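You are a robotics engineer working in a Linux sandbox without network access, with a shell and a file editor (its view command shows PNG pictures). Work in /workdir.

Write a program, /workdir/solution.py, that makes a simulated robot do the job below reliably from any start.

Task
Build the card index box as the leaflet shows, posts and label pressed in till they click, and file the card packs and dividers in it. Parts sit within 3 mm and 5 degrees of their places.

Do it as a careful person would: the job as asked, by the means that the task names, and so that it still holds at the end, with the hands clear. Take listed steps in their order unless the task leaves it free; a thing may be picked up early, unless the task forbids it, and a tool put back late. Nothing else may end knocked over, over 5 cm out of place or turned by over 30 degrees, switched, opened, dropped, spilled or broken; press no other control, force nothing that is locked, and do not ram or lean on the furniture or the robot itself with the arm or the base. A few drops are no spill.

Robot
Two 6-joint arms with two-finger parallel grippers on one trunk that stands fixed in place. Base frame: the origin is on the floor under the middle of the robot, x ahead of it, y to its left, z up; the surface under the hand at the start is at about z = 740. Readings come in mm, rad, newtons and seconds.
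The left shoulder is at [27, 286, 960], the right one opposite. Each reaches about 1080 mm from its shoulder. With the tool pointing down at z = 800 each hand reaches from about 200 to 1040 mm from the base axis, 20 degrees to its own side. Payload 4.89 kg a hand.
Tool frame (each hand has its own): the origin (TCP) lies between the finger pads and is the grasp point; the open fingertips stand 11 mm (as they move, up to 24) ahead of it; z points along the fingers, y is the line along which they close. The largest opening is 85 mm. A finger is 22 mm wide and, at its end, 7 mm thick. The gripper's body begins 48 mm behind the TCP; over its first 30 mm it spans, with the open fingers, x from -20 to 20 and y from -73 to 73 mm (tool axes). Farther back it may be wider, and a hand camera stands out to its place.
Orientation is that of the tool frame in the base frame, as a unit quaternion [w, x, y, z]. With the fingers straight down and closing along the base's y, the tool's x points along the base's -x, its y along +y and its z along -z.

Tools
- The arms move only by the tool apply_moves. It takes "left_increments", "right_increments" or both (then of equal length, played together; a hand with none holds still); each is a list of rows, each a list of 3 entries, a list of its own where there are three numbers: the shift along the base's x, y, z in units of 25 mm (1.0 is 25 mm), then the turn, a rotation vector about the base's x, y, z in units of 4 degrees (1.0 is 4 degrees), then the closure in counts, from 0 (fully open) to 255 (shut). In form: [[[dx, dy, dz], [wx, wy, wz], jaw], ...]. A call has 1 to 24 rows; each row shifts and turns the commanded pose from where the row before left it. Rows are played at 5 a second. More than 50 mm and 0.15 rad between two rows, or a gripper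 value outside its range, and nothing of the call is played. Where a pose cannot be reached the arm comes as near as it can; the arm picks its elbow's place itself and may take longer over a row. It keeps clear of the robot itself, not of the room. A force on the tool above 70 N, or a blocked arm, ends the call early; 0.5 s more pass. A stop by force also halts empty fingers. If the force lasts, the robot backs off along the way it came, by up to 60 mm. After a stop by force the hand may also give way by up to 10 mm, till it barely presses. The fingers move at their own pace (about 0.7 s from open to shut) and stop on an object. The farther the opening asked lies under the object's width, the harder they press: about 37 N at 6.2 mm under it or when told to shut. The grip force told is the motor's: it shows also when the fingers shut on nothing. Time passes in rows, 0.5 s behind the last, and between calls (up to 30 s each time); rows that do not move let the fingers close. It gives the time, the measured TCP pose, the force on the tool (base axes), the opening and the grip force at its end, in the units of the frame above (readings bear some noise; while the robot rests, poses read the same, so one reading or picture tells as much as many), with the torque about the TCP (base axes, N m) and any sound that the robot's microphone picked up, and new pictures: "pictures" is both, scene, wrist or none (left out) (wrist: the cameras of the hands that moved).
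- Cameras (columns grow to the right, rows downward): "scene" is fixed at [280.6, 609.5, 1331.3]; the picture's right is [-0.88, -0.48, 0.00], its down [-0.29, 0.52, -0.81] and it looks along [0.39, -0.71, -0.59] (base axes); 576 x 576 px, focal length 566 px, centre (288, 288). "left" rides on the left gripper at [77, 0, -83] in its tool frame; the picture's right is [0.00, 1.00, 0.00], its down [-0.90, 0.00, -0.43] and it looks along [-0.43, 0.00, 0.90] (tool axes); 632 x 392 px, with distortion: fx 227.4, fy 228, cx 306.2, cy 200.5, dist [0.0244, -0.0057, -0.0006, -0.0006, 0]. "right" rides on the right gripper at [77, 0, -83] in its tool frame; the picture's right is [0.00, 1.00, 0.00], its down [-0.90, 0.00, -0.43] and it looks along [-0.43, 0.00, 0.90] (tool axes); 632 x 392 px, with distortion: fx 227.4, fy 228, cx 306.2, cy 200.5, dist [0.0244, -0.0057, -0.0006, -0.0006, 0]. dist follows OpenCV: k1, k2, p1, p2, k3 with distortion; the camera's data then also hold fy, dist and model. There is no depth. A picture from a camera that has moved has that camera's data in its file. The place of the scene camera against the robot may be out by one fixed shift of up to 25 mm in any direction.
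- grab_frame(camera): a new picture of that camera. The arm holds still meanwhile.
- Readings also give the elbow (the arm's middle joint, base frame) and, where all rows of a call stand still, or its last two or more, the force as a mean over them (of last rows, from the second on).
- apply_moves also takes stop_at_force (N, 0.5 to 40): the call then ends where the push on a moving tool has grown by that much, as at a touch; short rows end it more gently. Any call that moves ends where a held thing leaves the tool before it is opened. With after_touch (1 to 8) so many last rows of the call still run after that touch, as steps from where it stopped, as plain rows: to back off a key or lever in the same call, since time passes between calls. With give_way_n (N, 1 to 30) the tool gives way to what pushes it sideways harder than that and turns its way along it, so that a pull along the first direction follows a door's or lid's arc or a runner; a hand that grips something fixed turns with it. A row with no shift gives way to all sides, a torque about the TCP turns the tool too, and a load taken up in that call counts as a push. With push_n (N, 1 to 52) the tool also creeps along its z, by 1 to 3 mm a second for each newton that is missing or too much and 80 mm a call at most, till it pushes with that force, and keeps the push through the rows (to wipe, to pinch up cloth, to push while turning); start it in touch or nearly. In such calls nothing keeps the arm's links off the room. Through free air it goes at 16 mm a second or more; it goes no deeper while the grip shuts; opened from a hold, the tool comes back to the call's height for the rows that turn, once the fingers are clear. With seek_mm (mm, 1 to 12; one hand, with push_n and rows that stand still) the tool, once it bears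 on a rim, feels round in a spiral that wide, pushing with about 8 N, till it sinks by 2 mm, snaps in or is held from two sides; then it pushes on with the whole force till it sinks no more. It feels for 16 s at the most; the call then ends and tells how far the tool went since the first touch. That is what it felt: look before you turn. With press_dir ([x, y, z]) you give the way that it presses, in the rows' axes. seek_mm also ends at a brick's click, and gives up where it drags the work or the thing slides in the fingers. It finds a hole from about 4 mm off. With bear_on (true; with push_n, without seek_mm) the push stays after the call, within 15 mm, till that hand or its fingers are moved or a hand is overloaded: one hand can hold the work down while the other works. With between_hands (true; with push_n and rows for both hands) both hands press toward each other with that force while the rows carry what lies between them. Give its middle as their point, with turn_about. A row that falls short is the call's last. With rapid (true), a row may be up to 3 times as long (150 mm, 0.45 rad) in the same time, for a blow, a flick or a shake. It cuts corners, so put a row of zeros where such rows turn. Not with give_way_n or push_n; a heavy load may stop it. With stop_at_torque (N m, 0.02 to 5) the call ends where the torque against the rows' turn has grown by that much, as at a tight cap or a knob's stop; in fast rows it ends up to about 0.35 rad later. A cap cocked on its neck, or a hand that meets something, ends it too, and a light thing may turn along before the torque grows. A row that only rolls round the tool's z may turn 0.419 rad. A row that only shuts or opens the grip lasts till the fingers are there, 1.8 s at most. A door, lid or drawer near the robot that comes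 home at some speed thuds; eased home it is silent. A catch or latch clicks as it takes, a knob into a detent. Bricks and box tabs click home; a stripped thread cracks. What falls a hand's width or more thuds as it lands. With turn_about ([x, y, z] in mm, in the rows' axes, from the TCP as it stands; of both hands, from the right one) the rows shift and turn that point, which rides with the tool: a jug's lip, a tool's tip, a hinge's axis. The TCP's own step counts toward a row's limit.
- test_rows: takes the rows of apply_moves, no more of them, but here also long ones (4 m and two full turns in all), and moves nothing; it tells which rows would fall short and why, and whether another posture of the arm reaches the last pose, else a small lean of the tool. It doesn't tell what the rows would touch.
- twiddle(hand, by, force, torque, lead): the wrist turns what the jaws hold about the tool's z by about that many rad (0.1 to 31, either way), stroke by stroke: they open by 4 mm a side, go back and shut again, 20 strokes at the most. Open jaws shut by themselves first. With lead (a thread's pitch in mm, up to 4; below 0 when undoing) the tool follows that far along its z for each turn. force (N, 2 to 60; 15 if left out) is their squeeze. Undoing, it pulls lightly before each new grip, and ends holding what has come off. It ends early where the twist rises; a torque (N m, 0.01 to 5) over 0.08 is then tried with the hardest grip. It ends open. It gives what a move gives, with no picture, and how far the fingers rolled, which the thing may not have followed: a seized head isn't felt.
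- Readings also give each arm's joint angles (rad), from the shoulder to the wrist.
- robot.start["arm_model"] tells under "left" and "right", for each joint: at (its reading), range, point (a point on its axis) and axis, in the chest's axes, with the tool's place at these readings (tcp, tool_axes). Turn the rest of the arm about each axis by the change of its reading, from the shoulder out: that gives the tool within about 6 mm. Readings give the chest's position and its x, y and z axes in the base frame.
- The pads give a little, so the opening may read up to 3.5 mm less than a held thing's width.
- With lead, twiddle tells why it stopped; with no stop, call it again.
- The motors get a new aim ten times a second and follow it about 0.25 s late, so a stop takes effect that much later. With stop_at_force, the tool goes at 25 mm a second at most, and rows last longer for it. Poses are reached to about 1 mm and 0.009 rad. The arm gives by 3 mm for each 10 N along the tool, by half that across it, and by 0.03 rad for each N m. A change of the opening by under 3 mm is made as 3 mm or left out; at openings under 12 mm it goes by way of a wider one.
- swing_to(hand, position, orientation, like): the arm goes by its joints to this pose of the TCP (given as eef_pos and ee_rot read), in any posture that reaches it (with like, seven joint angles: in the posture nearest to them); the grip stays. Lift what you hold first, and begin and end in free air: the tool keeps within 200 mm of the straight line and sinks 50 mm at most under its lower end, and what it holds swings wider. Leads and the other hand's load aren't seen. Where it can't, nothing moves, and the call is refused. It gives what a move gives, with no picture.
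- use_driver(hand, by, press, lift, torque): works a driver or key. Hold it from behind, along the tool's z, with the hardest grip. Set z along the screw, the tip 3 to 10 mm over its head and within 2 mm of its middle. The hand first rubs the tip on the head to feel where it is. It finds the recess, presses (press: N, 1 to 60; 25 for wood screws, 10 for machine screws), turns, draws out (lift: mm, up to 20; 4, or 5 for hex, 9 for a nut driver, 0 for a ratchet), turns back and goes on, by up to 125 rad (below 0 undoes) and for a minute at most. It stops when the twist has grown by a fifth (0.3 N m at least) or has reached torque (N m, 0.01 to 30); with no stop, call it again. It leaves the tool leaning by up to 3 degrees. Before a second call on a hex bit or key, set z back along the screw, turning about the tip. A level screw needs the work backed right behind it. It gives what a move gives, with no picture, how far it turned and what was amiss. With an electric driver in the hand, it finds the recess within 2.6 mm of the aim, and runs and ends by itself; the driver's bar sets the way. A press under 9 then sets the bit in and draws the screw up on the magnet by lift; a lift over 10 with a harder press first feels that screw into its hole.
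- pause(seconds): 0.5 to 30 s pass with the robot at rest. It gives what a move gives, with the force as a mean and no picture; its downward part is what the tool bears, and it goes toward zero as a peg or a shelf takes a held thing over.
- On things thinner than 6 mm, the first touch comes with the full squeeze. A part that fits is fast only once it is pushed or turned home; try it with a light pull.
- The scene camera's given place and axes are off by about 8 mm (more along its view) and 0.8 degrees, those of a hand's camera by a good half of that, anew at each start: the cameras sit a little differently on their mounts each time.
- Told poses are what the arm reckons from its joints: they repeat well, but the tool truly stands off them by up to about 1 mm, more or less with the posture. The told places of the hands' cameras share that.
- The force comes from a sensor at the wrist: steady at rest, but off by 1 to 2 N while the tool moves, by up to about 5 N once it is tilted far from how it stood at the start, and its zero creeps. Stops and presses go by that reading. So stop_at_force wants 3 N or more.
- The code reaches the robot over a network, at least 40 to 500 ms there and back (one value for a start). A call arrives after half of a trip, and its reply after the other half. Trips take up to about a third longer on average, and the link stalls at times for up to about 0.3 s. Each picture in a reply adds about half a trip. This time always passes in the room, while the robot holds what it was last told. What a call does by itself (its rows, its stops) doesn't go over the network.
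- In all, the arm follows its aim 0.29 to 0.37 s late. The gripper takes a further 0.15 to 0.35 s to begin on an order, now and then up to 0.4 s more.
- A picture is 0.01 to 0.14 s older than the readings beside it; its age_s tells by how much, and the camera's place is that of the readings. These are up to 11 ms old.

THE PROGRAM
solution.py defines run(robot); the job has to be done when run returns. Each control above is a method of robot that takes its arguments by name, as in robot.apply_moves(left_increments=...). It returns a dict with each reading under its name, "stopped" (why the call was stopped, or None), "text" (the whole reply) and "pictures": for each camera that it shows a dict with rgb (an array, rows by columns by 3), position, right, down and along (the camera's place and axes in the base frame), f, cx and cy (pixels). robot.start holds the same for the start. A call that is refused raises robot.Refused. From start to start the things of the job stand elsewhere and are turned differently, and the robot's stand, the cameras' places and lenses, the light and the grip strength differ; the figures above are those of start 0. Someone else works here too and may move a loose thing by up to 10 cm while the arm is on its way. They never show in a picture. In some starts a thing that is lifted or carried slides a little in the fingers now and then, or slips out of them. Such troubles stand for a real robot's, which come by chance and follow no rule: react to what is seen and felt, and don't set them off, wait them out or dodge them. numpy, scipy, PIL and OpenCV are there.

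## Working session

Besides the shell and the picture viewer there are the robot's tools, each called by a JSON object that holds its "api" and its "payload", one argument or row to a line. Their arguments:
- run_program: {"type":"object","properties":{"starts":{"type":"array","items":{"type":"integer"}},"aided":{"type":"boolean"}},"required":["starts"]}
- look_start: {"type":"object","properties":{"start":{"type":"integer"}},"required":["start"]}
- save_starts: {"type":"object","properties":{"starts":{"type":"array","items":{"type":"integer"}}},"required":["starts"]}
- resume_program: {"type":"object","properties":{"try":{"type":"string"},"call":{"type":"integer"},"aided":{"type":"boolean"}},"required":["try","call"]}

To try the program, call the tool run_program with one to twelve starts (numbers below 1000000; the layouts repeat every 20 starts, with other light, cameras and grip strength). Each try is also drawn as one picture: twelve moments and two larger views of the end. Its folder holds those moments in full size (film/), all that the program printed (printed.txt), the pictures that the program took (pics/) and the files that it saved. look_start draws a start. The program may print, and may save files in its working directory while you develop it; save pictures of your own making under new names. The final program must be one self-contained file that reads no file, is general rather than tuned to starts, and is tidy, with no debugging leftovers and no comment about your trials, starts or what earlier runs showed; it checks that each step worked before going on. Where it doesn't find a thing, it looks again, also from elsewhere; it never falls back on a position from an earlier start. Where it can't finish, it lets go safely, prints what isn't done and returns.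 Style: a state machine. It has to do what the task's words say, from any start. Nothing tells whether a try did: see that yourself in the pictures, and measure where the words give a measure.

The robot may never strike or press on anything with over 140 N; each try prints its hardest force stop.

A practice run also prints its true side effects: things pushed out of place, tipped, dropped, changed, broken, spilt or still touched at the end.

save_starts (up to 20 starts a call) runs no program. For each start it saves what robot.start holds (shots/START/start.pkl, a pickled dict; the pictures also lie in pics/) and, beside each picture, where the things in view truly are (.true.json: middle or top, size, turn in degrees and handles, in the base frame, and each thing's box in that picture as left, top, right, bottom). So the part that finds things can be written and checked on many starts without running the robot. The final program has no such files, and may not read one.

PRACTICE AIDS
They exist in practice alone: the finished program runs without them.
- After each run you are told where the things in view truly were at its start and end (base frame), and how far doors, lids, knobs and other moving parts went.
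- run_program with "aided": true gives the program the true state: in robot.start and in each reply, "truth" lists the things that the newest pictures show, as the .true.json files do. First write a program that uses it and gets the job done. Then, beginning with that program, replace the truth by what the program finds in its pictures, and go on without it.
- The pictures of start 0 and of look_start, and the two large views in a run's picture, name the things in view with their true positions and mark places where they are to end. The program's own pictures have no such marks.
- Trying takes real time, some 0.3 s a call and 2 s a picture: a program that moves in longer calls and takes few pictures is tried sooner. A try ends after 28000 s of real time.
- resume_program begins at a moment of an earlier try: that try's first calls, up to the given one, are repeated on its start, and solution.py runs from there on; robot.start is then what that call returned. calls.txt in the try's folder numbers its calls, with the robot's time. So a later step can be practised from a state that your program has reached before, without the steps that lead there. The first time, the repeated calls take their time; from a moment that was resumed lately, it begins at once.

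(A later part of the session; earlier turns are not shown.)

```bash
cd /workdir; cat dev/t42.py; cat dev/hook.py; cat src/d_kit.py; cat src/e_hand.py
```

```text
from lib import *
from multiprocessing import Pool
def curves(run):
    try: g=Log(run)
    except Exception as e: return []
    g.files=g.files[len(g.files)-len(g.L):]
    out=[]
    for i,e in enumerate(g.L):
        if e.get('state') in ('check','straighten') and 'divider' in (e['part'] or ''):
            try: v=g.view(i)
            except Exception: continue
            d=g.n[e['part']]
            if d.parent is not g.kit.base: continue
            mask,rim=v.mask(d.paint),shift(z=d.kind.entry); R=[]
            top=d.shape.points[d.shape.points[:,2]>=TAB_FOOT]*[1,0,1]
            for lean in np.arange(-7,7.1,0.25)*DEG:
                d.local=d.seat@rim@shift(y=SLIT_PLAY*np.sign(lean))@turn(x=-lean)@inverse(rim)
                px,ins=v.project(transform(d.pose,top)); ins&=~v.hidden(transform(d.pose,top),d,own=False)
                lev=mask.colours(px[None,ins])[0,:,0].mean()/100 if ins.sum()>7 else 0
                R.append((support([v,mask],[d]),v.paint_share(d,top),lev))
            out.append((run,i,e['state'],e['part'],np.array(R)))
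    return out
if __name__=='__main__':
    runs=[r.split('/')[-1] for r in sorted(glob.glob('/workdir/runs/0[234]*_start*')) if r.split('/')[-1][:3] in ('020','024','030','031','036','037','042')]
    with Pool(2) as p: res=sum(p.map(curves,runs,1),[])
    pickle.dump(res,open('/tmp/leans.pkl','wb')); print(len(res))


# ======================= development hooks =======================
import pickle as _pk, time as _tm
np.set_printoptions(precision=2, suppress=True, linewidth=220)
_LOG = []; _N = [0]; _J = [None]; _T0 = _tm.process_time()
_QUIET = []; _MUTE = []; _TX = []; _CAP = 1100
def _p(*a):
    _QUIET.append(' '.join(str(x) for x in a))
def _snap(kit):
    return {b.name: (getattr(b.parent, 'name', getattr(b.parent, 'side', None)), None if b.local is None else b.local.copy()) for b in kit.bodies}
def _v(T):
    v = to_vector(T); return np.r_[v[:3], v[3:] / DEG]
_fit0 = fit
def fit(view, bodies, moved, sigma, *a, **k):
    before = moved.local
    s = _fit0(view, bodies, moved, sigma, *a, **k)
    if not _MUTE: _p('      fit', moved.name, len(bodies), 'sup %.2f' % s, _v(inverse(before) @ moved.local))
    if _LOG: _LOG[-1]['after'] = _snap(_J[0].kit)
    return s
_solve0 = solve_mount
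def solve_mount(*a):
    r = _solve0(*a); _p('      mount', _v(inverse(a[1]) @ r[0]), 'z %.1f misfit %.2f' % (r[1][2, 3], r[2])); return r
_look0 = Hand.look
def _look(self, *a, **k):
    v = _look0(self, *a, **k)
    pic = {k: x for k, x in self.reply['pictures'][self.side].items() if k != 'rgb'}
    _LOG.append(dict(hands={s: h.pose for s, h in _J[0].hands.items()}, call=_N[0], side=self.side, pic=pic, tool=v.tool, mount=self.mount, gap=v.gap, white=v.white, before=_snap(self.kit),
                     after=_snap(self.kit), truth=self.reply.get('truth'), state=getattr(_J[0], '_state', ''), last=getattr(_J[0].part, 'last_seen', None), part=getattr(_J[0].part, 'name', None)))
    _p('    look', len(_LOG) - 1)
    return v
Hand.look = _look
class _Robot:
    def __init__(s, r): s._r = r; s.start = r.start; s.Refused = r.Refused
    def __getattr__(s, n):
        f = getattr(s._r, n)
        def g(**k):
            if _N[0] >= _CAP: raise RuntimeError('development cap on calls')
            r = f(**k); _N[0] += 1
            for h in ('left', 'right'):
                if h + '_increments' in k:
                    H = _J[0].hands[h]; P = np.array(r[h + '_eef_pos'])
                    snd = {a: b for a, b in r.items() if not a.startswith(('left', 'right', 'chest')) and a not in ('text', 'stopped', 'truth', 'pictures', 'time_s')}; _TX.append((_N[0], r['text']))
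                    _p('   #%d t%.0f' % (_N[0], r['time_s']), h[0], len(k[h + '_increments']), {a: b for a, b in k.items() if 'incr' not in a and a != 'pictures'} or '',
                       P, 'e', P - H.aim[:3, 3], 'F', np.array(r[h + '_wrist_force']), 'T', np.array(r[h + '_ft_torque']), 'gap', r[h + '_finger_gap'], r[h + '_gripper_force'], (r['stopped'] or '').replace('the force on the tool changed by as much as was asked', 'touch')[:60], snd or '')
            return r
        return g
def _wrap(name):
    f = getattr(Job, name)
    def g(self):
        _p(name.upper(), getattr(self.part, 'name', ''), '@%d' % _N[0]); self._state = name; _STATES.append((_N[0], name, _save(self)))
        if _RESUME and name == 'calibrate': return _restore(self)
        r = f(self)
        if self.part is not None and self.part.known and self.base.known and name in ('align', 'press', 'check', 'release'):
            _p('  -> off seat', _v(inverse(self.base.pose @ self.part.seat) @ self.part.pose))
        if name in ('find', 'carry', 'align', 'check', 'locate', 'show') and _LOG and _LOG[-1]['truth'] and self.part.known:
            _p('  -> truth', _truth(self.part), 'base', _truth(self.base))
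        return r
    setattr(Job, name, g)
def _truth(b):
    c = transform(b.pose, [0, 0, b.shape.size[2] / 2])
    T = [t for t in _LOG[-1]['truth'] if sorted(t.get('size', [])) == sorted(b.shape.size.tolist())]
    if not T: return None
    t = min(T, key=lambda t: length(t['centre'] - c))
    return np.round(np.r_[(t['centre'] - c) @ b.pose[:3, :3], (t['yaw'] - heading(b.pose) / DEG + 90) % 180 - 90, t['tilt']], 1)
for _s in State:
    if hasattr(Job, _s.name.lower()): _wrap(_s.name.lower())
_STATES = []; _RESUME = None
def _save(j):
    return dict(kit=_snap(j.kit), back=j.kit.back, parts={p.name: (p.done, p.last_seen) for p in j.kit.parts},
        hands={s: {k: v for k, v in vars(h).items() if k not in ('robot', 'kit', 'reply')} for s, h in j.hands.items()},
        hand=getattr(j.hand, 'side', None), part=getattr(j.part, 'name', None), grip=j.grip, held=j.held, tried=list(j.tried),
        spare=j.spare and dict(vars(j.spare)), shaken=[p.name for p in j.shaken], dropped=list(_DROPPED))
_DROPPED = []
def _restore(j):
    n, name, d = [e for e in _pk.load(open('/workdir/runs/%s/states.pkl' % _RESUME[0], 'rb')) if e[0] == _RESUME[1]][0]
    names = {b.name: b for b in j.kit.bodies}; names.update(j.hands)
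    for k, (p, loc) in d['kit'].items(): names[k].parent, names[k].local = names.get(p), loc
    for k, v in d['parts'].items(): names[k].done, names[k].last_seen = v
    for s, v in d['hands'].items(): vars(j.hands[s]).update(v)
    j.kit.back, j.hand, j.part, j.grip, j.held, j.tried = d['back'], names[d['hand']], names[d['part']], d['grip'], d['held'], d['tried']
    j.spare = d['spare'] and Grip(**d['spare']); j.shaken = [names[k] for k in d['shaken']]; _DROPPED[:] = d['dropped']
    _N[0] = n
    return State[(_RESUME[2] if len(_RESUME) > 2 else name).upper()]
def run(robot):
    r = _Robot(robot)
    if _RESUME: r.start = _pk.load(open('/workdir/runs/%s/start.pkl' % _RESUME[0], 'rb'))
    _pk.dump({**r.start, 'pictures': {c: {k: v for k, v in p.items() if k != 'rgb'} for c, p in r.start['pictures'].items()}}, open('start.pkl', 'wb'))
    job = _J[0] = Job(r)
    try:
        _DEV(job) if '_DEV' in globals() else job.run()
    finally:
        _pk.dump(_STATES, open('states.pkl', 'wb')); _pk.dump(_LOG, open('log.pkl', 'wb')); open('trace.txt', 'w').write('\n'.join(_QUIET) + '\n')
        open('texts.txt', 'w').write('\n'.join('#%d\n%s' % t for t in _TX))
        print('cpu %.0f s, %d calls, %d looks' % (_tm.process_time() - _T0, _N[0], len(_LOG)))

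_h0 = Job.height_over_seat
def _h(self):
    L = self.leading_point(); v = _v(inverse(self.base.pose @ self.part.seat @ L) @ self.part.pose @ L)
    line = '    at %s' % v
    if _QUIET[-1] != line: _p(line)
    return _h0(self)
Job.height_over_seat = _h

_l0 = lean_of
def lean_of(view, d):
    r = _l0(view, d); _LOG[-1]['after'] = _snap(_J[0].kit)
    _p('    lean', d.name, '%.2f' % (r / DEG), 'sup %.2f' % support([view], [d]), _truth(d) if _LOG[-1]['truth'] else '')
    return r
_s0 = stands_in_place
def stands_in_place(view, part):
    r = _s0(view, part); _p('    present', part.name, _J[0]._state, r, '%.2f %.2f' % (support([view], [part]), view.paint_share(part)))
    return r

_loc0 = locate_in
def locate_in(views, kit, part):
    _MUTE.append(1)
    try: r = _loc0(views, kit, part)
    finally: _MUTE.clear()
    _LOG[-1]['after'] = _snap(_J[0].kit)
    _p('    located', r and (transform(part.pose, part.shape.middle), part.pose[2, :3], 'sup %.2f' % support(views, [part])))
    return r
_plan0 = plan_grip
def plan_grip(hand, taker, part, *a):
    G = _plan0(hand, taker, part, *a)
    if G is None: _p('    plan none'); return G
    T = part.pose @ G.tool; B = hand_boxes(G.width, G.opening)
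    _p('    plan', 'USE' if G.fit_for_use else 'w%d' % G.width, 'o%d d%d' % (G.opening, G.depth), 'tip', np.round(transform(G.tool, [0, 0, fingertip_reach(G.width)])), 'tilt %.0f' % (math.acos(min(1, -T[2, 2])) / DEG),
       'clr %.1f %.1f' % (clearance(T[None], B, floors(hand.kit))[0], clearance(T[None], B, things(hand.kit, part))[0]), 'at', T[:3, 3])
    return G

_fih0 = find_in_hand
def find_in_hand(views, part, hand):
    b = part.local; _MUTE.append(1)
    try: r = _fih0(views, part, hand)
    finally: _MUTE.clear()
    P = shift(z=fingertip_reach(hand.gap) - 5)
    _p('    in hand', r, 'sup %.2f' % support(views, [part]), _v(inverse(P) @ part.local @ inverse(b) @ P)); return r
# --------------------------------------------------------------------------
# The kit, and the steps of the leaflet
# --------------------------------------------------------------------------

TABLE = 740.0

# Chroma of each colour, against that of the table.
PAINT = {"base": (0.21, -0.11), "post": (0.31, -0.45), "label": (0.2, -0.75), "panel": (0.08, -0.16),
         "green pack": (-0.24, -0.31), "blue pack": (-0.21, 0.23), "pink pack": (0.34, 0.12),
         "green divider": (-0.72, -0.46), "blue divider": (-0.35, 0.65), "red divider": (0.8, 0.0)}


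@dataclass(frozen=True)
class Kind:
    """How the parts of one kind are handled."""
    side: str  # the hand that fetches them
    depth: float  # how far the fingertips reach below the top
    opening: float  # of the fingers on the way to the part
    entry: float  # height over the seat at which the part meets what guides it
    push: float  # N with which it is slid in
    slack: tuple  # by how much its slot in the rack is longer and wider
    sway: float  # how far it may lean in a slot
    lean: float = 0.0  # it goes in leaning forward, which leaves room for the finger behind it
    pitch: float = 0.0  # it goes in with one corner first
    clicks: bool = False


POST = Kind("right", 22, 32, 8, 6, (1.5, 1.5), 0.01, clicks=True)
LABEL = Kind("right", 14, 22, 8, 6, (1.5, 1.0), 0.03, clicks=True)
PANEL = Kind("left", 17, 20, 60, 4, (2.0, 0.6), 0.05)
PACK = Kind("right", 12, 36, 4, 5, (2.0, 2.0), 0.005, lean=6.5 * DEG)
DIVIDER = Kind("left", 14, 28, 8, 4, (2.0, 0.6), 0.05, pitch=5 * DEG)


class Part(Body):
    """A part, with its slot in a rack and its seat in the base."""

    def __init__(self, name, kind, shape, paint, rack, slot, seat, grip_x=0.0):
        super().__init__(name, shape, np.array(PAINT[paint]), rack, shift(*slot, RACK_FLOOR))
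        self.kind, self.rack, self.slot, self.seat, self.grip_x = kind, rack, self.local, seat, grip_x
        self.is_handed = kind is DIVIDER and grip_x != 0  # its tab tells its front from its back
        self.done = False
        self.last_seen = None  # its pose before it was lost

    def lose(self):
        if self.known:
            self.last_seen = self.pose
        self.parent, self.local, self.done = None, None, False

    def grips(self):
        """The tool in the part's frame, for the two ways round to hold it from above by its faces."""
        height = self.shape.size[2] - self.kind.depth + fingertip_reach(self.shape.size[1])
        return [shift(self.grip_x, 0, height) @ turn(z=yaw) @ DOWN for yaw in (0, math.pi)]


class Kit:
    def __init__(self):
        self.base = Body("base", base_shape(), np.array(PAINT["base"]))
        self.card_rack = Body("card rack", None)
        self.panel_rack = Body("panel rack", None)
        self.parts = [*self.posts(), self.label(), *self.panels(), *self.cards()]
        for rack, height in ((self.card_rack, 14), (self.panel_rack, 18)):
            rack.shape = rack_shape(height, self.on(rack))
        self.holders = [self.base, self.card_rack, self.panel_rack]
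        self.bodies = [*self.holders, *self.parts]
        self.back = None  # the x at which the leaflet stands

    def posts(self):
        corners = [(x, y) for y in (POST_BACK, POST_FRONT) for x in (-POST_X, POST_X)]
        for number, (slot_x, (x, y)) in enumerate(zip((-66, -22, 22, 66), corners), 1):
            yield Part(f"post {number}", POST, post_shape(), "post", self.card_rack, (slot_x, -60),
                       shift(x, y, SOCKET_FLOOR))

    def label(self):
        return Part("label holder", LABEL, label_shape(), "label", self.card_rack, (0, -118),
                    shift(0, LABEL_Y, SOCKET_FLOOR))

    def panels(self):
        middle = (POST_FRONT + POST_BACK) / 2
        for name, span, slot_y, seat in (("back", 141, -126, shift(0, POST_BACK, BASE_TOP)),
                                         ("front", 141, -42, shift(0, POST_FRONT, BASE_TOP)),
                                         ("left", 115, -84, shift(-POST_X, middle, BASE_TOP) @ turn(z=90 * DEG)),
                                         ("right", 115, 0, shift(POST_X, middle, BASE_TOP) @ turn(z=-90 * DEG))):
            yield Part(f"{name} panel", PANEL, panel_shape(span), "panel", self.panel_rack,
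                       (0, slot_y), seat)

    def cards(self):
        """From the back to the front: a pack, then the divider before it."""
        for row, (pack, divider) in enumerate((("green", "green"), ("blue", "blue"), ("pink", "red"))):
            pack, divider, tab = f"{pack} pack", f"{divider} divider", 42 * (1 - row)
            yield Part(pack, PACK, pack_shape(), pack, self.card_rack, (0, 2 + 56 * row),
                       shift(0, BAY_Y[row], BAY_FLOOR), grip_x=42 if row == 2 else 0)
            yield Part(divider, DIVIDER, divider_shape(tab), divider, self.panel_rack, (0, 126 - 42 * row),
                       shift(0, SLIT_Y[row], SOCKET_FLOOR), grip_x=tab)

    def on(self, holder):
        return [part for part in self.parts if part.parent is holder]

    def others(self, part):
        return [other for other in self.parts if other.known and other is not part]


# --------------------------------------------------------------------------
# The hands
# --------------------------------------------------------------------------

FAST, CAREFUL, GENTLE = 40.0, 12.0, 0.7  # mm for each row
ROW_TURN = 0.12  # rad for each row
SIDE_STIFFNESS = 6.7  # N for each mm that the arm gives across the tool
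JAW_GAPS, JAW_COUNTS = (0, 2.8, 8.4, 18.5, 28.3, 45.1, 65.2, 85.1), (255, 245, 230, 200, 170, 120, 60, 0)
WIDEST = 85.0
FULL_SQUEEZE = 8.0  # mm under a thing's width

ARM_AXIS = (60.0, 420.0, 960.0)  # where the left arm swivels, at the height of its shoulder
WRIST_BEHIND, WRIST_ASIDE, WRIST_LINK, ARM_REACH = 242.0, 134.0, 100.0, 810.0
ROLL_LIMIT = 170 * DEG

TRAVEL_HEIGHT = 975.0  # of the TCP: whatever it holds clears all things on the table
PARKING = (600.0, 420.0, 1120.0)
CLEAR_SIGHT = 12 * DEG  # the camera's free line of sight, from the tool's z toward the fingers


class Trouble(Exception):
    """The job cannot go on."""


class Slipped(Exception):
    """The part has left the fingers of either hand."""


def camera_pose(picture):
    pose = shift(*picture["position"])
    pose[:3, :3] = Rotation.from_matrix(np.c_[picture["right"], picture["down"], picture["along"]]).as_matrix()
    return pose


def narrowest(width):
    """The least opening that the fingers read while they hold a thing of this width."""
    return max(width - 3.5, width / 2)


class Hand:
    """One arm with its gripper and its camera."""

    def __init__(self, robot, side, kit):
        self.robot, self.side, self.kit = robot, side, kit
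        self.sign = 1 if side == "left" else -1
        self.clicked = False
        self.holding = 0.0  # the width of what the fingers hold
        self.take(robot.start)
        self.aim, self.jaw = self.pose, 0
        self.told_mount = self.mount = inverse(self.pose) @ camera_pose(robot.start["pictures"][side])
        self.white = np.zeros(2)

    def take(self, reply):
        w, x, y, z = reply[f"{self.side}_ee_rot"]
        self.pose = shift(*reply[f"{self.side}_eef_pos"])
        self.pose[:3, :3] = Rotation.from_quat([x, y, z, w]).as_matrix()
        self.force = np.array(reply.get(f"{self.side}_mean force", reply[f"{self.side}_wrist_force"]), float)
        self.gap, self.squeeze = reply[f"{self.side}_finger_gap"], reply[f"{self.side}_gripper_force"]
        self.reply = reply
        self.clicked |= "snap" in reply.get("heard", "")

    # ---- what the arm can reach

    def wrist(self, pose):
        """Where the wrist is from the arm's axis, and the level direction in which the arm stretches."""
        wrist = transform(pose, [0, 0, -WRIST_BEHIND]) - np.multiply(ARM_AXIS, [1, self.sign, 1])
        swivel = self.sign * math.asin(min(WRIST_ASIDE / length(wrist[:2]), 1))
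        return wrist, unit(turn(z=swivel)[:3, :2] @ wrist[:2])

    def overreach(self, pose):
        """How far a tool pose has to move toward the arm's axis to be within reach."""
        wrist, outward = self.wrist(pose)
        link = WRIST_LINK * unit([-pose[2, 2], pose[:3, 2] @ outward])
        farthest = math.hypot(math.sqrt(max(ARM_REACH ** 2 - (wrist[2] - link[1]) ** 2, 0)) + link[0], WRIST_ASIDE)
        return unit([*wrist[:2], 0]) * min(farthest - length(wrist[:2]), 0)

    def roll(self, pose):
        """The angle of the last joint."""
        unrolled = np.cross(np.cross(EZ, self.wrist(pose)[1]), pose[:3, 2])
        return math.atan2(-unrolled @ pose[:3, 1], unrolled @ pose[:3, 0])

    def reaches(self, pose):
        return abs(self.roll(pose)) < ROLL_LIMIT and not self.overreach(pose).any()

    # ---- moving

    def rows_to(self, target, speed):
        """Rows from the aim to the target: in a straight line, as far as that is within reach."""
        start, rows = self.aim, []
        step = target[:3, 3] - start[:3, 3]
        spin = Rotation.from_matrix(target[:3, :3] @ start[:3, :3].T).as_rotvec()
        count = max(1, math.ceil(length(step) / speed), math.ceil(length(spin) / ROW_TURN))
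        for share in np.arange(1, count + 1) / count:
            pose = turn(*spin * share) @ start
            pose[:3, 3] = start[:3, 3] + step * share
            pose[:3, 3] += self.overreach(pose)
            stride = pose[:3, 3] - self.aim[:3, 3]
            parts = max(1, math.ceil(length(stride) / 48))
            rows += [[(stride / parts / 25).tolist(), (spin / count / parts / (4 * DEG)).tolist(), self.jaw]] * parts
            self.aim = pose
        return rows

    def still(self, count):
        return [[[0, 0, 0], [0, 0, 0], self.jaw]] * count

    def play(self, rows, **options):
        """Plays rows, and tells whether they ran to their end."""
        for first in range(0, len(rows), 24):
            self.take(self.robot.apply_moves(**{f"{self.side}_increments": rows[first:first + 24]}, **options))
            stopped = self.reply["stopped"] or "out of reach" * ("out of reach" in self.reply["text"])
            if stopped or "push_n" in options:
                self.aim = self.pose
            if "left the tool" in stopped or (self.holding and self.gap < narrowest(self.holding)):
                self.holding = 0.0
                raise Slipped
            if stopped:
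                return False
        return True

    def move(self, *targets, speed=FAST, **options):
        return self.play([row for target in targets for row in self.rows_to(target, speed)], **options)

    def home_in(self, target, speed):
        """Moves to the target, and makes up for what the arm falls short of it."""
        self.move(target, speed=speed)
        for _ in range(3):
            error = target[:3, 3] - self.pose[:3, 3]
            if np.all(np.abs(error @ target[:3, :3]) < (1.2, 0.5, 0.7)):
                break
            self.move(shift(*error) @ self.aim, speed=speed)

    def travel(self, target, height=TRAVEL_HEIGHT):
        """Up, across and down, with the last joint turning the way that is free."""
        start, end = (shift(z=max(height - pose[2, 3], 0)) @ pose for pose in (self.aim, target))
        middle = shift(*(start[:3, 3] + end[:3, 3]) / 2) @ DOWN
        middle = middle @ turn(z=(self.roll(start) + self.roll(end)) / 2 - self.roll(middle))
        step = to_vector(inverse(self.aim) @ target)
        way = [start, middle, end] if height and (length(step[:2]) > 20 or length(step[3:]) > 0.2) else []
        if not self.move(*way, target):
            raise Trouble(f"the {self.side} arm was stopped on its way")

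    def load(self):
        """The weight on the hand, at rest."""
        self.play(self.still(3))
        return -self.force[2]

    def park(self):
        self.travel(shift(PARKING[0], PARKING[1] * self.sign, PARKING[2]) @ DOWN)

    # ---- gripping

    def set_opening(self, gap):
        self.jaw = int(round(np.interp(gap, JAW_GAPS, JAW_COUNTS)))

    def open_to(self, gap):
        self.holding = 0.0
        self.set_opening(gap)
        self.play(self.still(4))

    def close_on(self, width):
        """Closes the fingers with their full force, and tells whether they hold something of this width."""
        self.open_to(max(width - FULL_SQUEEZE, 0))
        if narrowest(width) < self.gap < width + 1.5:
            self.holding = self.gap
        return bool(self.holding)

    def let_go(self):
        """Opens the fingers a little if they press on anything, and draws them back."""
        if self.holding or self.squeeze > 1:
            self.open_to(self.gap + 12)
        self.move(self.aim @ shift(z=-50), speed=CAREFUL)

    # ---- looking

    def facing(self, point, distance, tool):
        """The tool pose, turned like `tool`, from which the camera has a free sight of a point."""
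        sight = self.mount[:3, 3] + distance * np.array([-math.sin(CLEAR_SIGHT), 0, math.cos(CLEAR_SIGHT)])
        return shift(*(point - transform(tool, sight))) @ tool

    def look(self):
        self.play(self.still(1), pictures="wrist")
        picture = self.reply["pictures"][self.side]
        self.aim = self.pose = camera_pose(picture) @ inverse(self.told_mount)
        return View(picture, self.pose, self.mount, self.gap, self.white, self.kit.bodies)
```

```bash
cd /workdir; cat src/0_header.py src/a_geometry.py src/c_vision.py
```

```text
"""Builds the card index box, and files the card packs and dividers in it.

The leaflet's order is kept: the four posts, the label holder, the long and the short panels, and
then, from the back to the front, each card pack with the divider before it.  The right hand
fetches from the card rack, the left hand from the panel rack.

The job is a state machine (class Job).  Each part goes through

    FIND - GRASP - CARRY - (MAKE_ROOM) - GAUGE - ALIGN - INSERT - (FEEL) - SEAT - (SETTLE) -
    RELEASE - (PRESS) - CHECK - (STRAIGHTEN)

A part that is not where it should be, or that leaves the fingers, goes through

    LOST - LOCATE - (DRAG) - PICK_UP - SHOW - (HAND_OVER) - CARRY

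Things are found by fitting the edges of their shapes to the pictures of the hand cameras, which
are first calibrated on the box's base.  Heights and seats are checked by touch, and posts and
label by their click.
"""

import copy
import math
from collections import Counter
from dataclasses import dataclass
from enum import Enum, auto
from itertools import product

import cv2
import numpy as np
from scipy.ndimage import gaussian_filter1d, maximum_filter, maximum_filter1d
from scipy.optimize import least_squares
from scipy.spatial.transform import Rotation
from scipy.stats import qmc

# --------------------------------------------------------------------------
# Poses: 4 x 4 matrices, in millimetres and radians
# --------------------------------------------------------------------------

DEG = math.pi / 180
EX, EY, EZ = np.eye(3)
DOWN = np.diag([-1.0, 1.0, -1.0, 1.0])  # fingers down, hand camera on the robot's side


def shift(x=0.0, y=0.0, z=0.0):
    pose = np.eye(4)
    pose[:3, 3] = x, y, z
    return pose


def turn(x=0.0, y=0.0, z=0.0):
    pose = np.eye(4)
    pose[:3, :3] = Rotation.from_rotvec([x, y, z]).as_matrix()
    return pose


def from_vector(vector):
    return shift(*vector[:3]) @ turn(*vector[3:])


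def to_vector(pose):
    return np.r_[pose[:3, 3], Rotation.from_matrix(pose[:3, :3]).as_rotvec()]


def inverse(pose):
    result = np.eye(4)
    result[:3, :3] = pose[:3, :3].T
    result[:3, 3] = -pose[:3, :3].T @ pose[:3, 3]
    return result


def transform(pose, points):
    return np.asarray(points, float) @ pose[:3, :3].T + pose[:3, 3]


def heading(pose):
    return math.atan2(pose[1, 0], pose[0, 0])


def levelled(pose, z):
    """The pose set upright at height z."""
    return shift(pose[0, 3], pose[1, 3], z) @ turn(z=heading(pose))


def length(vector):
    return float(np.linalg.norm(vector))


def unit(vectors):
    vectors = np.asarray(vectors, float)
    return vectors / np.maximum(np.linalg.norm(vectors, axis=-1, keepdims=True), 1e-9)


# --------------------------------------------------------------------------
# Seeing: shapes are fitted to the edges in a hand camera's picture
# --------------------------------------------------------------------------

PROFILE_STEP = 0.5  # pixels between the samples across an edge
SEARCH_CELL = 3.0  # mm between the places tried in a search over the table
FAINTEST_EDGE = 0.02  # change of colour per pixel, as a share of the brightness


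def chroma(rgb):
    """Log red and log blue over green: a colour without its brightness."""
    logs = np.log(np.maximum(np.asarray(rgb, np.float32), 0) + 8)
    return logs[..., [0, 2]] - logs[..., [1]]


def has_paint(chromas, paint):
    along = chromas @ paint / length(paint)
    across = chromas @ [-paint[1], paint[0]] / length(paint)
    return (along > 0.4 * length(paint)) & (np.abs(across) < 0.4 * along + 0.02)


class View:
    """A picture, with the camera that took it and the things that may hide others in it."""

    def __init__(self, picture, tool, mount, gap, white, bodies):
        self.rgb = np.asarray(picture["rgb"], np.float32)
        self.focal = np.array([picture["f"], picture.get("fy", picture["f"])], float)
        self.centre = np.array([picture["cx"], picture["cy"]], float)
        self.distortion = np.array(picture.get("dist", np.zeros(5)), float)
        self.tool, self.camera, self.gap, self.gripper = tool, tool @ mount, gap, gripper_shape(gap).boxes
        self.white, self.bodies = white, bodies
        self.is_mask = False

    @property
    def eye(self):
        return self.camera[:3, 3]

    def mask(self, paint):
        """The same view, bright where it shows this colour and black elsewhere."""
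        chromas = chroma(cv2.GaussianBlur(self.rgb, (0, 0), 0.6)) - self.white
        level = np.clip(chromas @ paint / (paint @ paint) / 0.3 - 1.5, 0, 1) * has_paint(chromas, paint)
        view = copy.copy(self)
        view.rgb, view.is_mask = np.repeat(100 * level[..., None], 3, 2).astype(np.float32), True
        return view

    def project(self, points):
        """Pixels of points in the room, and whether they lie in the picture."""
        local = transform(inverse(self.camera), points)
        depth = np.maximum(local[..., 2], 1.0)
        x, y = np.clip(local[..., 0] / depth, -2, 2), np.clip(local[..., 1] / depth, -2, 2)
        k1, k2, p1, p2, k3 = self.distortion
        r2 = x * x + y * y
        radial = 1 + r2 * (k1 + r2 * (k2 + r2 * k3))
        pixels = np.stack([x * radial + 2 * p1 * x * y + p2 * (r2 + 2 * x * x),
                           y * radial + p1 * (r2 + 2 * y * y) + 2 * p2 * x * y], -1) * self.focal + self.centre
        limit = np.array(self.rgb.shape[1::-1]) - 5
        return pixels, (local[..., 2] > 20) & np.all((pixels > 4) & (pixels < limit), -1)

    def pixel_rate(self, points, normals):
        """Pixels that each point moves along its normal for a millimetre along the room's axes."""
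        pixels = self.project(points)[0]
        return np.stack([((self.project(points + 0.1 * axis)[0] - pixels) * normals).sum(1) * 10
                         for axis in np.eye(3)], 1)

    def rays(self, pixels):
        """Unit vectors in the room along which these pixels look."""
        level = cv2.undistortPoints(((pixels - self.centre) / self.focal).reshape(-1, 1, 2), np.eye(3), self.distortion)
        return unit(np.c_[level[:, 0], np.ones(len(level))] @ self.camera[:3, :3].T)

    def free_share(self, points, pose, boxes, margin):
        """How much of the line of sight to each point is free of the boxes: 1 if all of it."""
        eye = transform(inverse(pose), self.eye)
        rays = transform(inverse(pose), points) - eye
        rays[np.abs(rays) < 1e-9] = 1e-9
        share = np.ones(len(points))
        for low, high in boxes:
            a, b = (low - margin - eye) / rays, (high + margin - eye) / rays
            enter, leave = np.minimum(a, b).max(1), np.maximum(a, b).min(1)
            share = np.where((enter < leave) & (leave > 0), np.minimum(share, enter), share)
        return share

    def sight(self, points, owner=None, own=True):
        """The same for all that is known to stand in the room."""
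        shares = [self.free_share(points, body.pose, body.shape.boxes, -0.1 if body is owner else 0.6)
                  for body in self.bodies if body.known and (own or body is not owner)]
        return np.min([self.free_share(points, self.tool, self.gripper, 1.0), *shares], axis=0)

    def hidden(self, points, owner=None, own=True):
        return self.sight(points, owner, own) < 1

    def colours(self, pixels):
        pixels = pixels.astype(np.float32)
        return cv2.remap(self.rgb, pixels[..., 0], pixels[..., 1], cv2.INTER_CUBIC, borderMode=cv2.BORDER_REPLICATE)

    def paint_share(self, body, points=None):
        """The share of a body's visible area, or of some points on it, that has its colour."""
        points = transform(body.pose, body.shape.inner if points is None else points)
        pixels, inside = self.project(points)
        inside &= ~self.hidden(points, body, own=False)
        if inside.sum() < 8:
            return 0.0
        return has_paint(chroma(self.colours(pixels[None, inside])[0]) - self.white, body.paint).mean()


class Edges:
    """The colour changes across the visible edges of some bodies, within `reach` pixels."""

    def __init__(self, view, bodies, reach):
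        self.view = view
        columns = zip(*(self.visible(body) for body in bodies))
        self.points, tangents, dark, self.expected = (np.concatenate(column) for column in columns)
        pixels = view.project(self.points)[0]
        along = view.project(self.points + 0.2 * tangents)[0] - pixels
        along /= np.maximum(np.linalg.norm(along, axis=1, keepdims=True), 1e-9)
        self.normals = np.c_[-along[:, 1], along[:, 0]]
        self.rate = view.pixel_rate(self.points, self.normals)
        self.offsets = np.arange(-reach - 2, reach + 2.01, PROFILE_STEP)
        self.strength = np.zeros((len(pixels), len(self.offsets)))
        if len(pixels):
            across = pixels[:, None] + self.normals[:, None] * self.offsets[:, None]
            profile = sum(view.colours(across + step * along[:, None]) for step in (-1, 0, 1)) / 3
            slope = gaussian_filter1d(profile, 1.2, axis=1, order=1, mode="nearest") / PROFILE_STEP
            grey = slope @ [0.3, 0.55, 0.15]
            self.strength = np.sqrt(grey ** 2 + 0.25 * ((slope - grey[..., None]) ** 2).sum(2))
            self.strength[grey * (self.rate * dark).sum(1)[:, None] > 0] = 0
            self.strength /= profile.mean((1, 2))[:, None] + 25

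    def visible(self, body):
        shape, pose = body.shape, body.pose
        to_eye = transform(inverse(pose), self.view.eye) - shape.points
        to_eye /= np.linalg.norm(to_eye, axis=1, keepdims=True)
        front1, front2 = (shape.face1 * to_eye).sum(1) > 0, (shape.face2 * to_eye).sum(1) > 0
        outline, flat = front1 != front2, np.all(shape.face1 == shape.face2, 1)
        points = transform(pose, shape.points)
        keep = (front1 | front2) & self.view.project(points)[1] & (np.abs((shape.tangents * to_eye).sum(1)) < 0.985)
        keep[keep] = ~self.view.hidden(points[keep], body)
        dark = shape.dark * (outline | flat)[:, None]
        if self.view.is_mask:
            keep, dark = keep & outline, shape.face1 + shape.face2
        return (points[keep], shape.tangents[keep] @ pose[:3, :3].T, dark[keep] @ pose[:3, :3].T,
                (outline | shape.marked)[keep])

    def jacobian(self, frame):
        """Pixels that each sample moves for a shift along and a turn about the frame's axes."""
        arms = self.points - frame[:3, 3]
        return np.c_[self.rate @ frame[:3, :3], np.cross(arms, self.rate) @ frame[:3, :3]]

    def peaks(self, reach):
        """For each sample, the offset and the strength of the most likely edge near it."""
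        before, here, after = self.strength[:, :-2], self.strength[:, 1:-1], self.strength[:, 2:]
        offsets = self.offsets[1:-1]
        is_peak = (here > before) & (here >= after) & (here > FAINTEST_EDGE) & (np.abs(offsets) <= reach)
        merit = is_peak * np.sqrt(here) * np.exp(-(offsets / reach) ** 2)
        best = np.arange(len(here)), merit.argmax(1)
        bend = np.minimum(before[best] - 2 * here[best] + after[best], -1e-9)
        offset = offsets[best[1]] + PROFILE_STEP * np.clip((before[best] - after[best]) / (2 * bend), -0.5, 0.5)
        return offset, here[best] * is_peak[best]


def count_edges(views, bodies):
    """How many edge samples the pictures show in place, and how many they should show."""
    found = expected = 0
    for view in views:
        edges = Edges(view, bodies, 1.5)
        offset, strength = edges.peaks(1.5)
        found += np.sum((strength > 0) & (np.abs(offset) < 0.8) & edges.expected)
        expected += edges.expected.sum()
    return found, expected


def support(views, bodies):
    """The share of the expected edge samples that the pictures show in place."""
    found, expected = count_edges(views, bodies)
    return found / (expected + 5)


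def agreement(view, bodies, frame):
    """The same within a millimetre, and mainly along the frame's x or y, whichever agrees less."""
    edges = Edges(view, bodies, 3)
    offset, strength = edges.peaks(3)
    near = (strength > 0) & (np.abs(offset) < np.maximum(np.linalg.norm(edges.rate, axis=1), 0.8))
    weights = edges.expected[:, None] * (unit(edges.rate @ frame[:3, :2]) ** 2 + 0.25)
    return (near @ weights / (weights.sum(0) + 5)).min()


def scan(view, bodies, moved, spread, centre=np.eye(4)):
    """Moves a body to where the edges agree best, among poses spread about its own."""
    spread = np.asarray(spread, float)
    frame = moved.pose @ centre
    probe = Edges(view, bodies, 0)
    if len(probe.points) < 10:
        return
    reach = min(np.percentile(np.abs(probe.jacobian(frame)) @ spread, 90), 40)
    edges = Edges(view, bodies, math.ceil(reach))
    jacobian = edges.jacobian(frame)[edges.expected]
    merit = edges.strength[edges.expected]
    merit = merit / (merit + 4 * FAINTEST_EDGE)
    cloud = qmc.Sobol(6, seed=0).random(2048) * 2 - 1
    best = np.zeros(6)
    for scale in (1.0, 0.25):
        blurred = maximum_filter1d(merit, 1 + 2 * round(reach * scale / 8), axis=1)
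        steps = np.vstack([best, best + cloud * spread * scale])
        columns = np.rint((steps @ jacobian.T - edges.offsets[0]) / PROFILE_STEP).astype(int)
        scores = blurred[np.arange(len(merit)), np.clip(columns, 0, len(edges.offsets) - 1)].sum(1)
        best = steps[scores.argmax()]
    moved.local = moved.local @ centre @ from_vector(best) @ inverse(centre)


def fit(views, bodies, moved, sigma, spread=None, centre=np.eye(4)):
    """Fits the pose of one body to some pictures, by the edges of all the given bodies.

    `sigma` tells how far the pose may leave what it was, `spread` how far it is first
    searched for; both are in the body's frame, moved to `centre`.  Gives the support."""
    prior = moved.local @ centre
    stiffness = 1 / np.asarray(sigma, float) ** 2
    if spread is not None:
        scan(views[0], bodies, moved, spread, centre)
    for reach in (3.0, 2.0, 1.5, 1.5):
        sets = [Edges(view, bodies, reach) for view in views]
        columns = zip(*((*edges.peaks(reach), edges.expected, edges.jacobian(moved.pose @ centre)) for edges in sets))
        offset, strength, expected, jacobian = (np.concatenate(column) for column in columns)
        if len(offset) < 10:
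            return 0.0
        trust = np.where(expected, 1.0, 0.3) * strength / (strength + 2 * FAINTEST_EDGE)
        drift = to_vector(inverse(prior) @ moved.local @ centre)
        step = np.zeros(6)
        for _ in range(4):
            weight = trust / (1 + ((offset - jacobian @ step) / (0.25 * reach)) ** 2) / 0.6 ** 2
            normal = jacobian.T @ (jacobian * weight[:, None]) + np.diag(stiffness)
            step = np.linalg.solve(normal, jacobian.T @ (weight * offset) - stiffness * drift)
        moved.local = moved.local @ centre @ from_vector(step) @ inverse(centre)
    return support(views, bodies)


def finger_offset(view):
    """How far the middle between the open fingers is seen beside the tool's axis."""
    view = copy.copy(view)
    view.gripper, view.bodies = [], []
    pads = Body("pads", pads_shape(view.gap), local=view.tool)
    fit([view], [pads], pads, (0.5, 2, 1, 1e-4, 1e-4, 1e-4), (0, 1.5, 0, 0, 0, 0))
    return (inverse(view.tool) @ pads.pose)[1, 3]


def search_grid(view):
    """Level points under the camera, SEARCH_CELL apart."""
    origin = view.eye[:2] + view.camera[:2, 2] * 150
    rows, columns = np.mgrid[-150:150, -150:150] * SEARCH_CELL
    return np.stack([origin[0] + columns, origin[1] + rows, np.zeros(rows.shape)], -1)


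def best_poses(grid, scores_by_yaw, count):
    """The level poses with the highest scores, a little apart from each other."""
    best, best_yaw = np.full(grid.shape[:2], -np.inf), np.zeros(grid.shape[:2])
    for yaw, score in scores_by_yaw:
        best_yaw[score > best] = yaw
        best = np.maximum(best, score)
    poses = []
    for _ in range(count):
        row, column = np.unravel_index(best.argmax(), best.shape)
        poses.append(shift(*grid[row, column]) @ turn(z=best_yaw[row, column]))
        best[max(row - 5, 0):row + 6, max(column - 5, 0):column + 6] = -np.inf
    return poses


def outline_matches(view, body, count):
    """Level moves of a body, from the origin, that put its top's outline on edges of its colour."""
    grid = search_grid(view)
    points = grid + transform(body.pose, [0, 0, body.shape.size[2]])
    pixels, inside = view.project(points)
    inside &= view.free_share(points.reshape(-1, 3), view.tool, view.gripper, 4.0).reshape(inside.shape) == 1
    feature = chroma(view.colours(pixels)) @ body.paint / length(body.paint)
    feature -= 0.7 * np.log(np.maximum(view.colours(pixels).mean(2), 0) + 8)
    slope = np.stack(np.gradient(cv2.GaussianBlur(feature, (0, 0), 1.0))[::-1], -1)
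    slope *= (inside / (np.linalg.norm(slope, axis=2) + 0.05))[..., None]
    slope = cv2.GaussianBlur(slope.astype(np.float32), (0, 0), 1.0)

    half = body.shape.size[:2] / 2
    radius = math.ceil(length(half) / SEARCH_CELL) + 3
    y, x = np.mgrid[-radius:radius + 1, -radius:radius + 1] * SEARCH_CELL

    def score(yaw):
        u, v = x * math.cos(yaw) + y * math.sin(yaw), y * math.cos(yaw) - x * math.sin(yaw)
        mask = np.clip(0.5 - np.maximum(np.abs(u) - half[0], np.abs(v) - half[1]) / SEARCH_CELL, 0, 1)
        template = np.stack(np.gradient(mask)[::-1], -1).astype(np.float32)
        return np.pad(cv2.matchTemplate(slope, template, cv2.TM_CCORR), radius)

    return best_poses(grid, ((yaw, score(yaw)) for yaw in np.arange(0, 180, 3) * DEG), count)


def paint_matches(view, bodies, count):
    """Level moves of some bodies, from the origin, that put most of them on their own colours."""
    grid, border = search_grid(view), 80
    chromas = chroma(cv2.GaussianBlur(view.rgb, (0, 0), 0.7)) - view.white
    samples = []
    for body in bodies:
        mask = cv2.GaussianBlur(has_paint(chromas, body.paint).astype(np.float32), (0, 0), 1.5)
        for point in transform(body.pose, body.shape.inner[:64 // 2 ** (len(bodies) // 3)]):
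            pixels, inside = view.project(grid + [0, 0, point[2]])
            layer = cv2.remap(mask, pixels.astype(np.float32), None, cv2.INTER_LINEAR) * inside
            samples.append((point, np.pad(layer, border)))

    def score(yaw):
        total, spin = np.zeros(grid.shape[:2], np.float32), turn(z=yaw)
        for point, layer in samples:
            column, row = np.rint(transform(spin, point)[:2] / SEARCH_CELL).astype(int) + border
            total += layer[row:row + len(total), column:column + len(total)]
        return total

    return best_poses(grid, ((yaw, score(yaw)) for yaw in np.arange(0, 360, 3) * DEG), count)


def solve_mount(samples, mount, table):
    """Hand-eye calibration from pairs of (tool pose, pose of the base in the camera).

    Gives the camera's pose in the tool, the base's pose and the largest misfit in mm."""
    first = samples[-1][0] @ mount @ samples[-1][1]
    base = levelled(first, table)

    def misfits(x):
        cameras = (base @ from_vector(x[6:]) @ inverse(seen) for _, seen in samples)
        tools = (camera @ inverse(mount @ from_vector(x[:6])) for camera in cameras)
        return np.array([to_vector(inverse(told) @ tool) for (told, _), tool in zip(samples, tools)])

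    def residuals(x):
        return np.r_[(misfits(x) / np.repeat([0.25, 0.0015], 3)).ravel(),
                     x / np.r_[6, 6, 6, 0.015, 0.015, 0.015, 50, 50, 1.0, 0.003, 0.003, 1]]

    x = least_squares(residuals, np.zeros(12), x_scale=np.tile(np.repeat([1, 0.005], 3), 2)).x
    worst = np.linalg.norm(misfits(x)[:, :3], axis=1).max()
    return mount @ from_vector(x[:6]), base @ from_vector(x[6:]), worst
```

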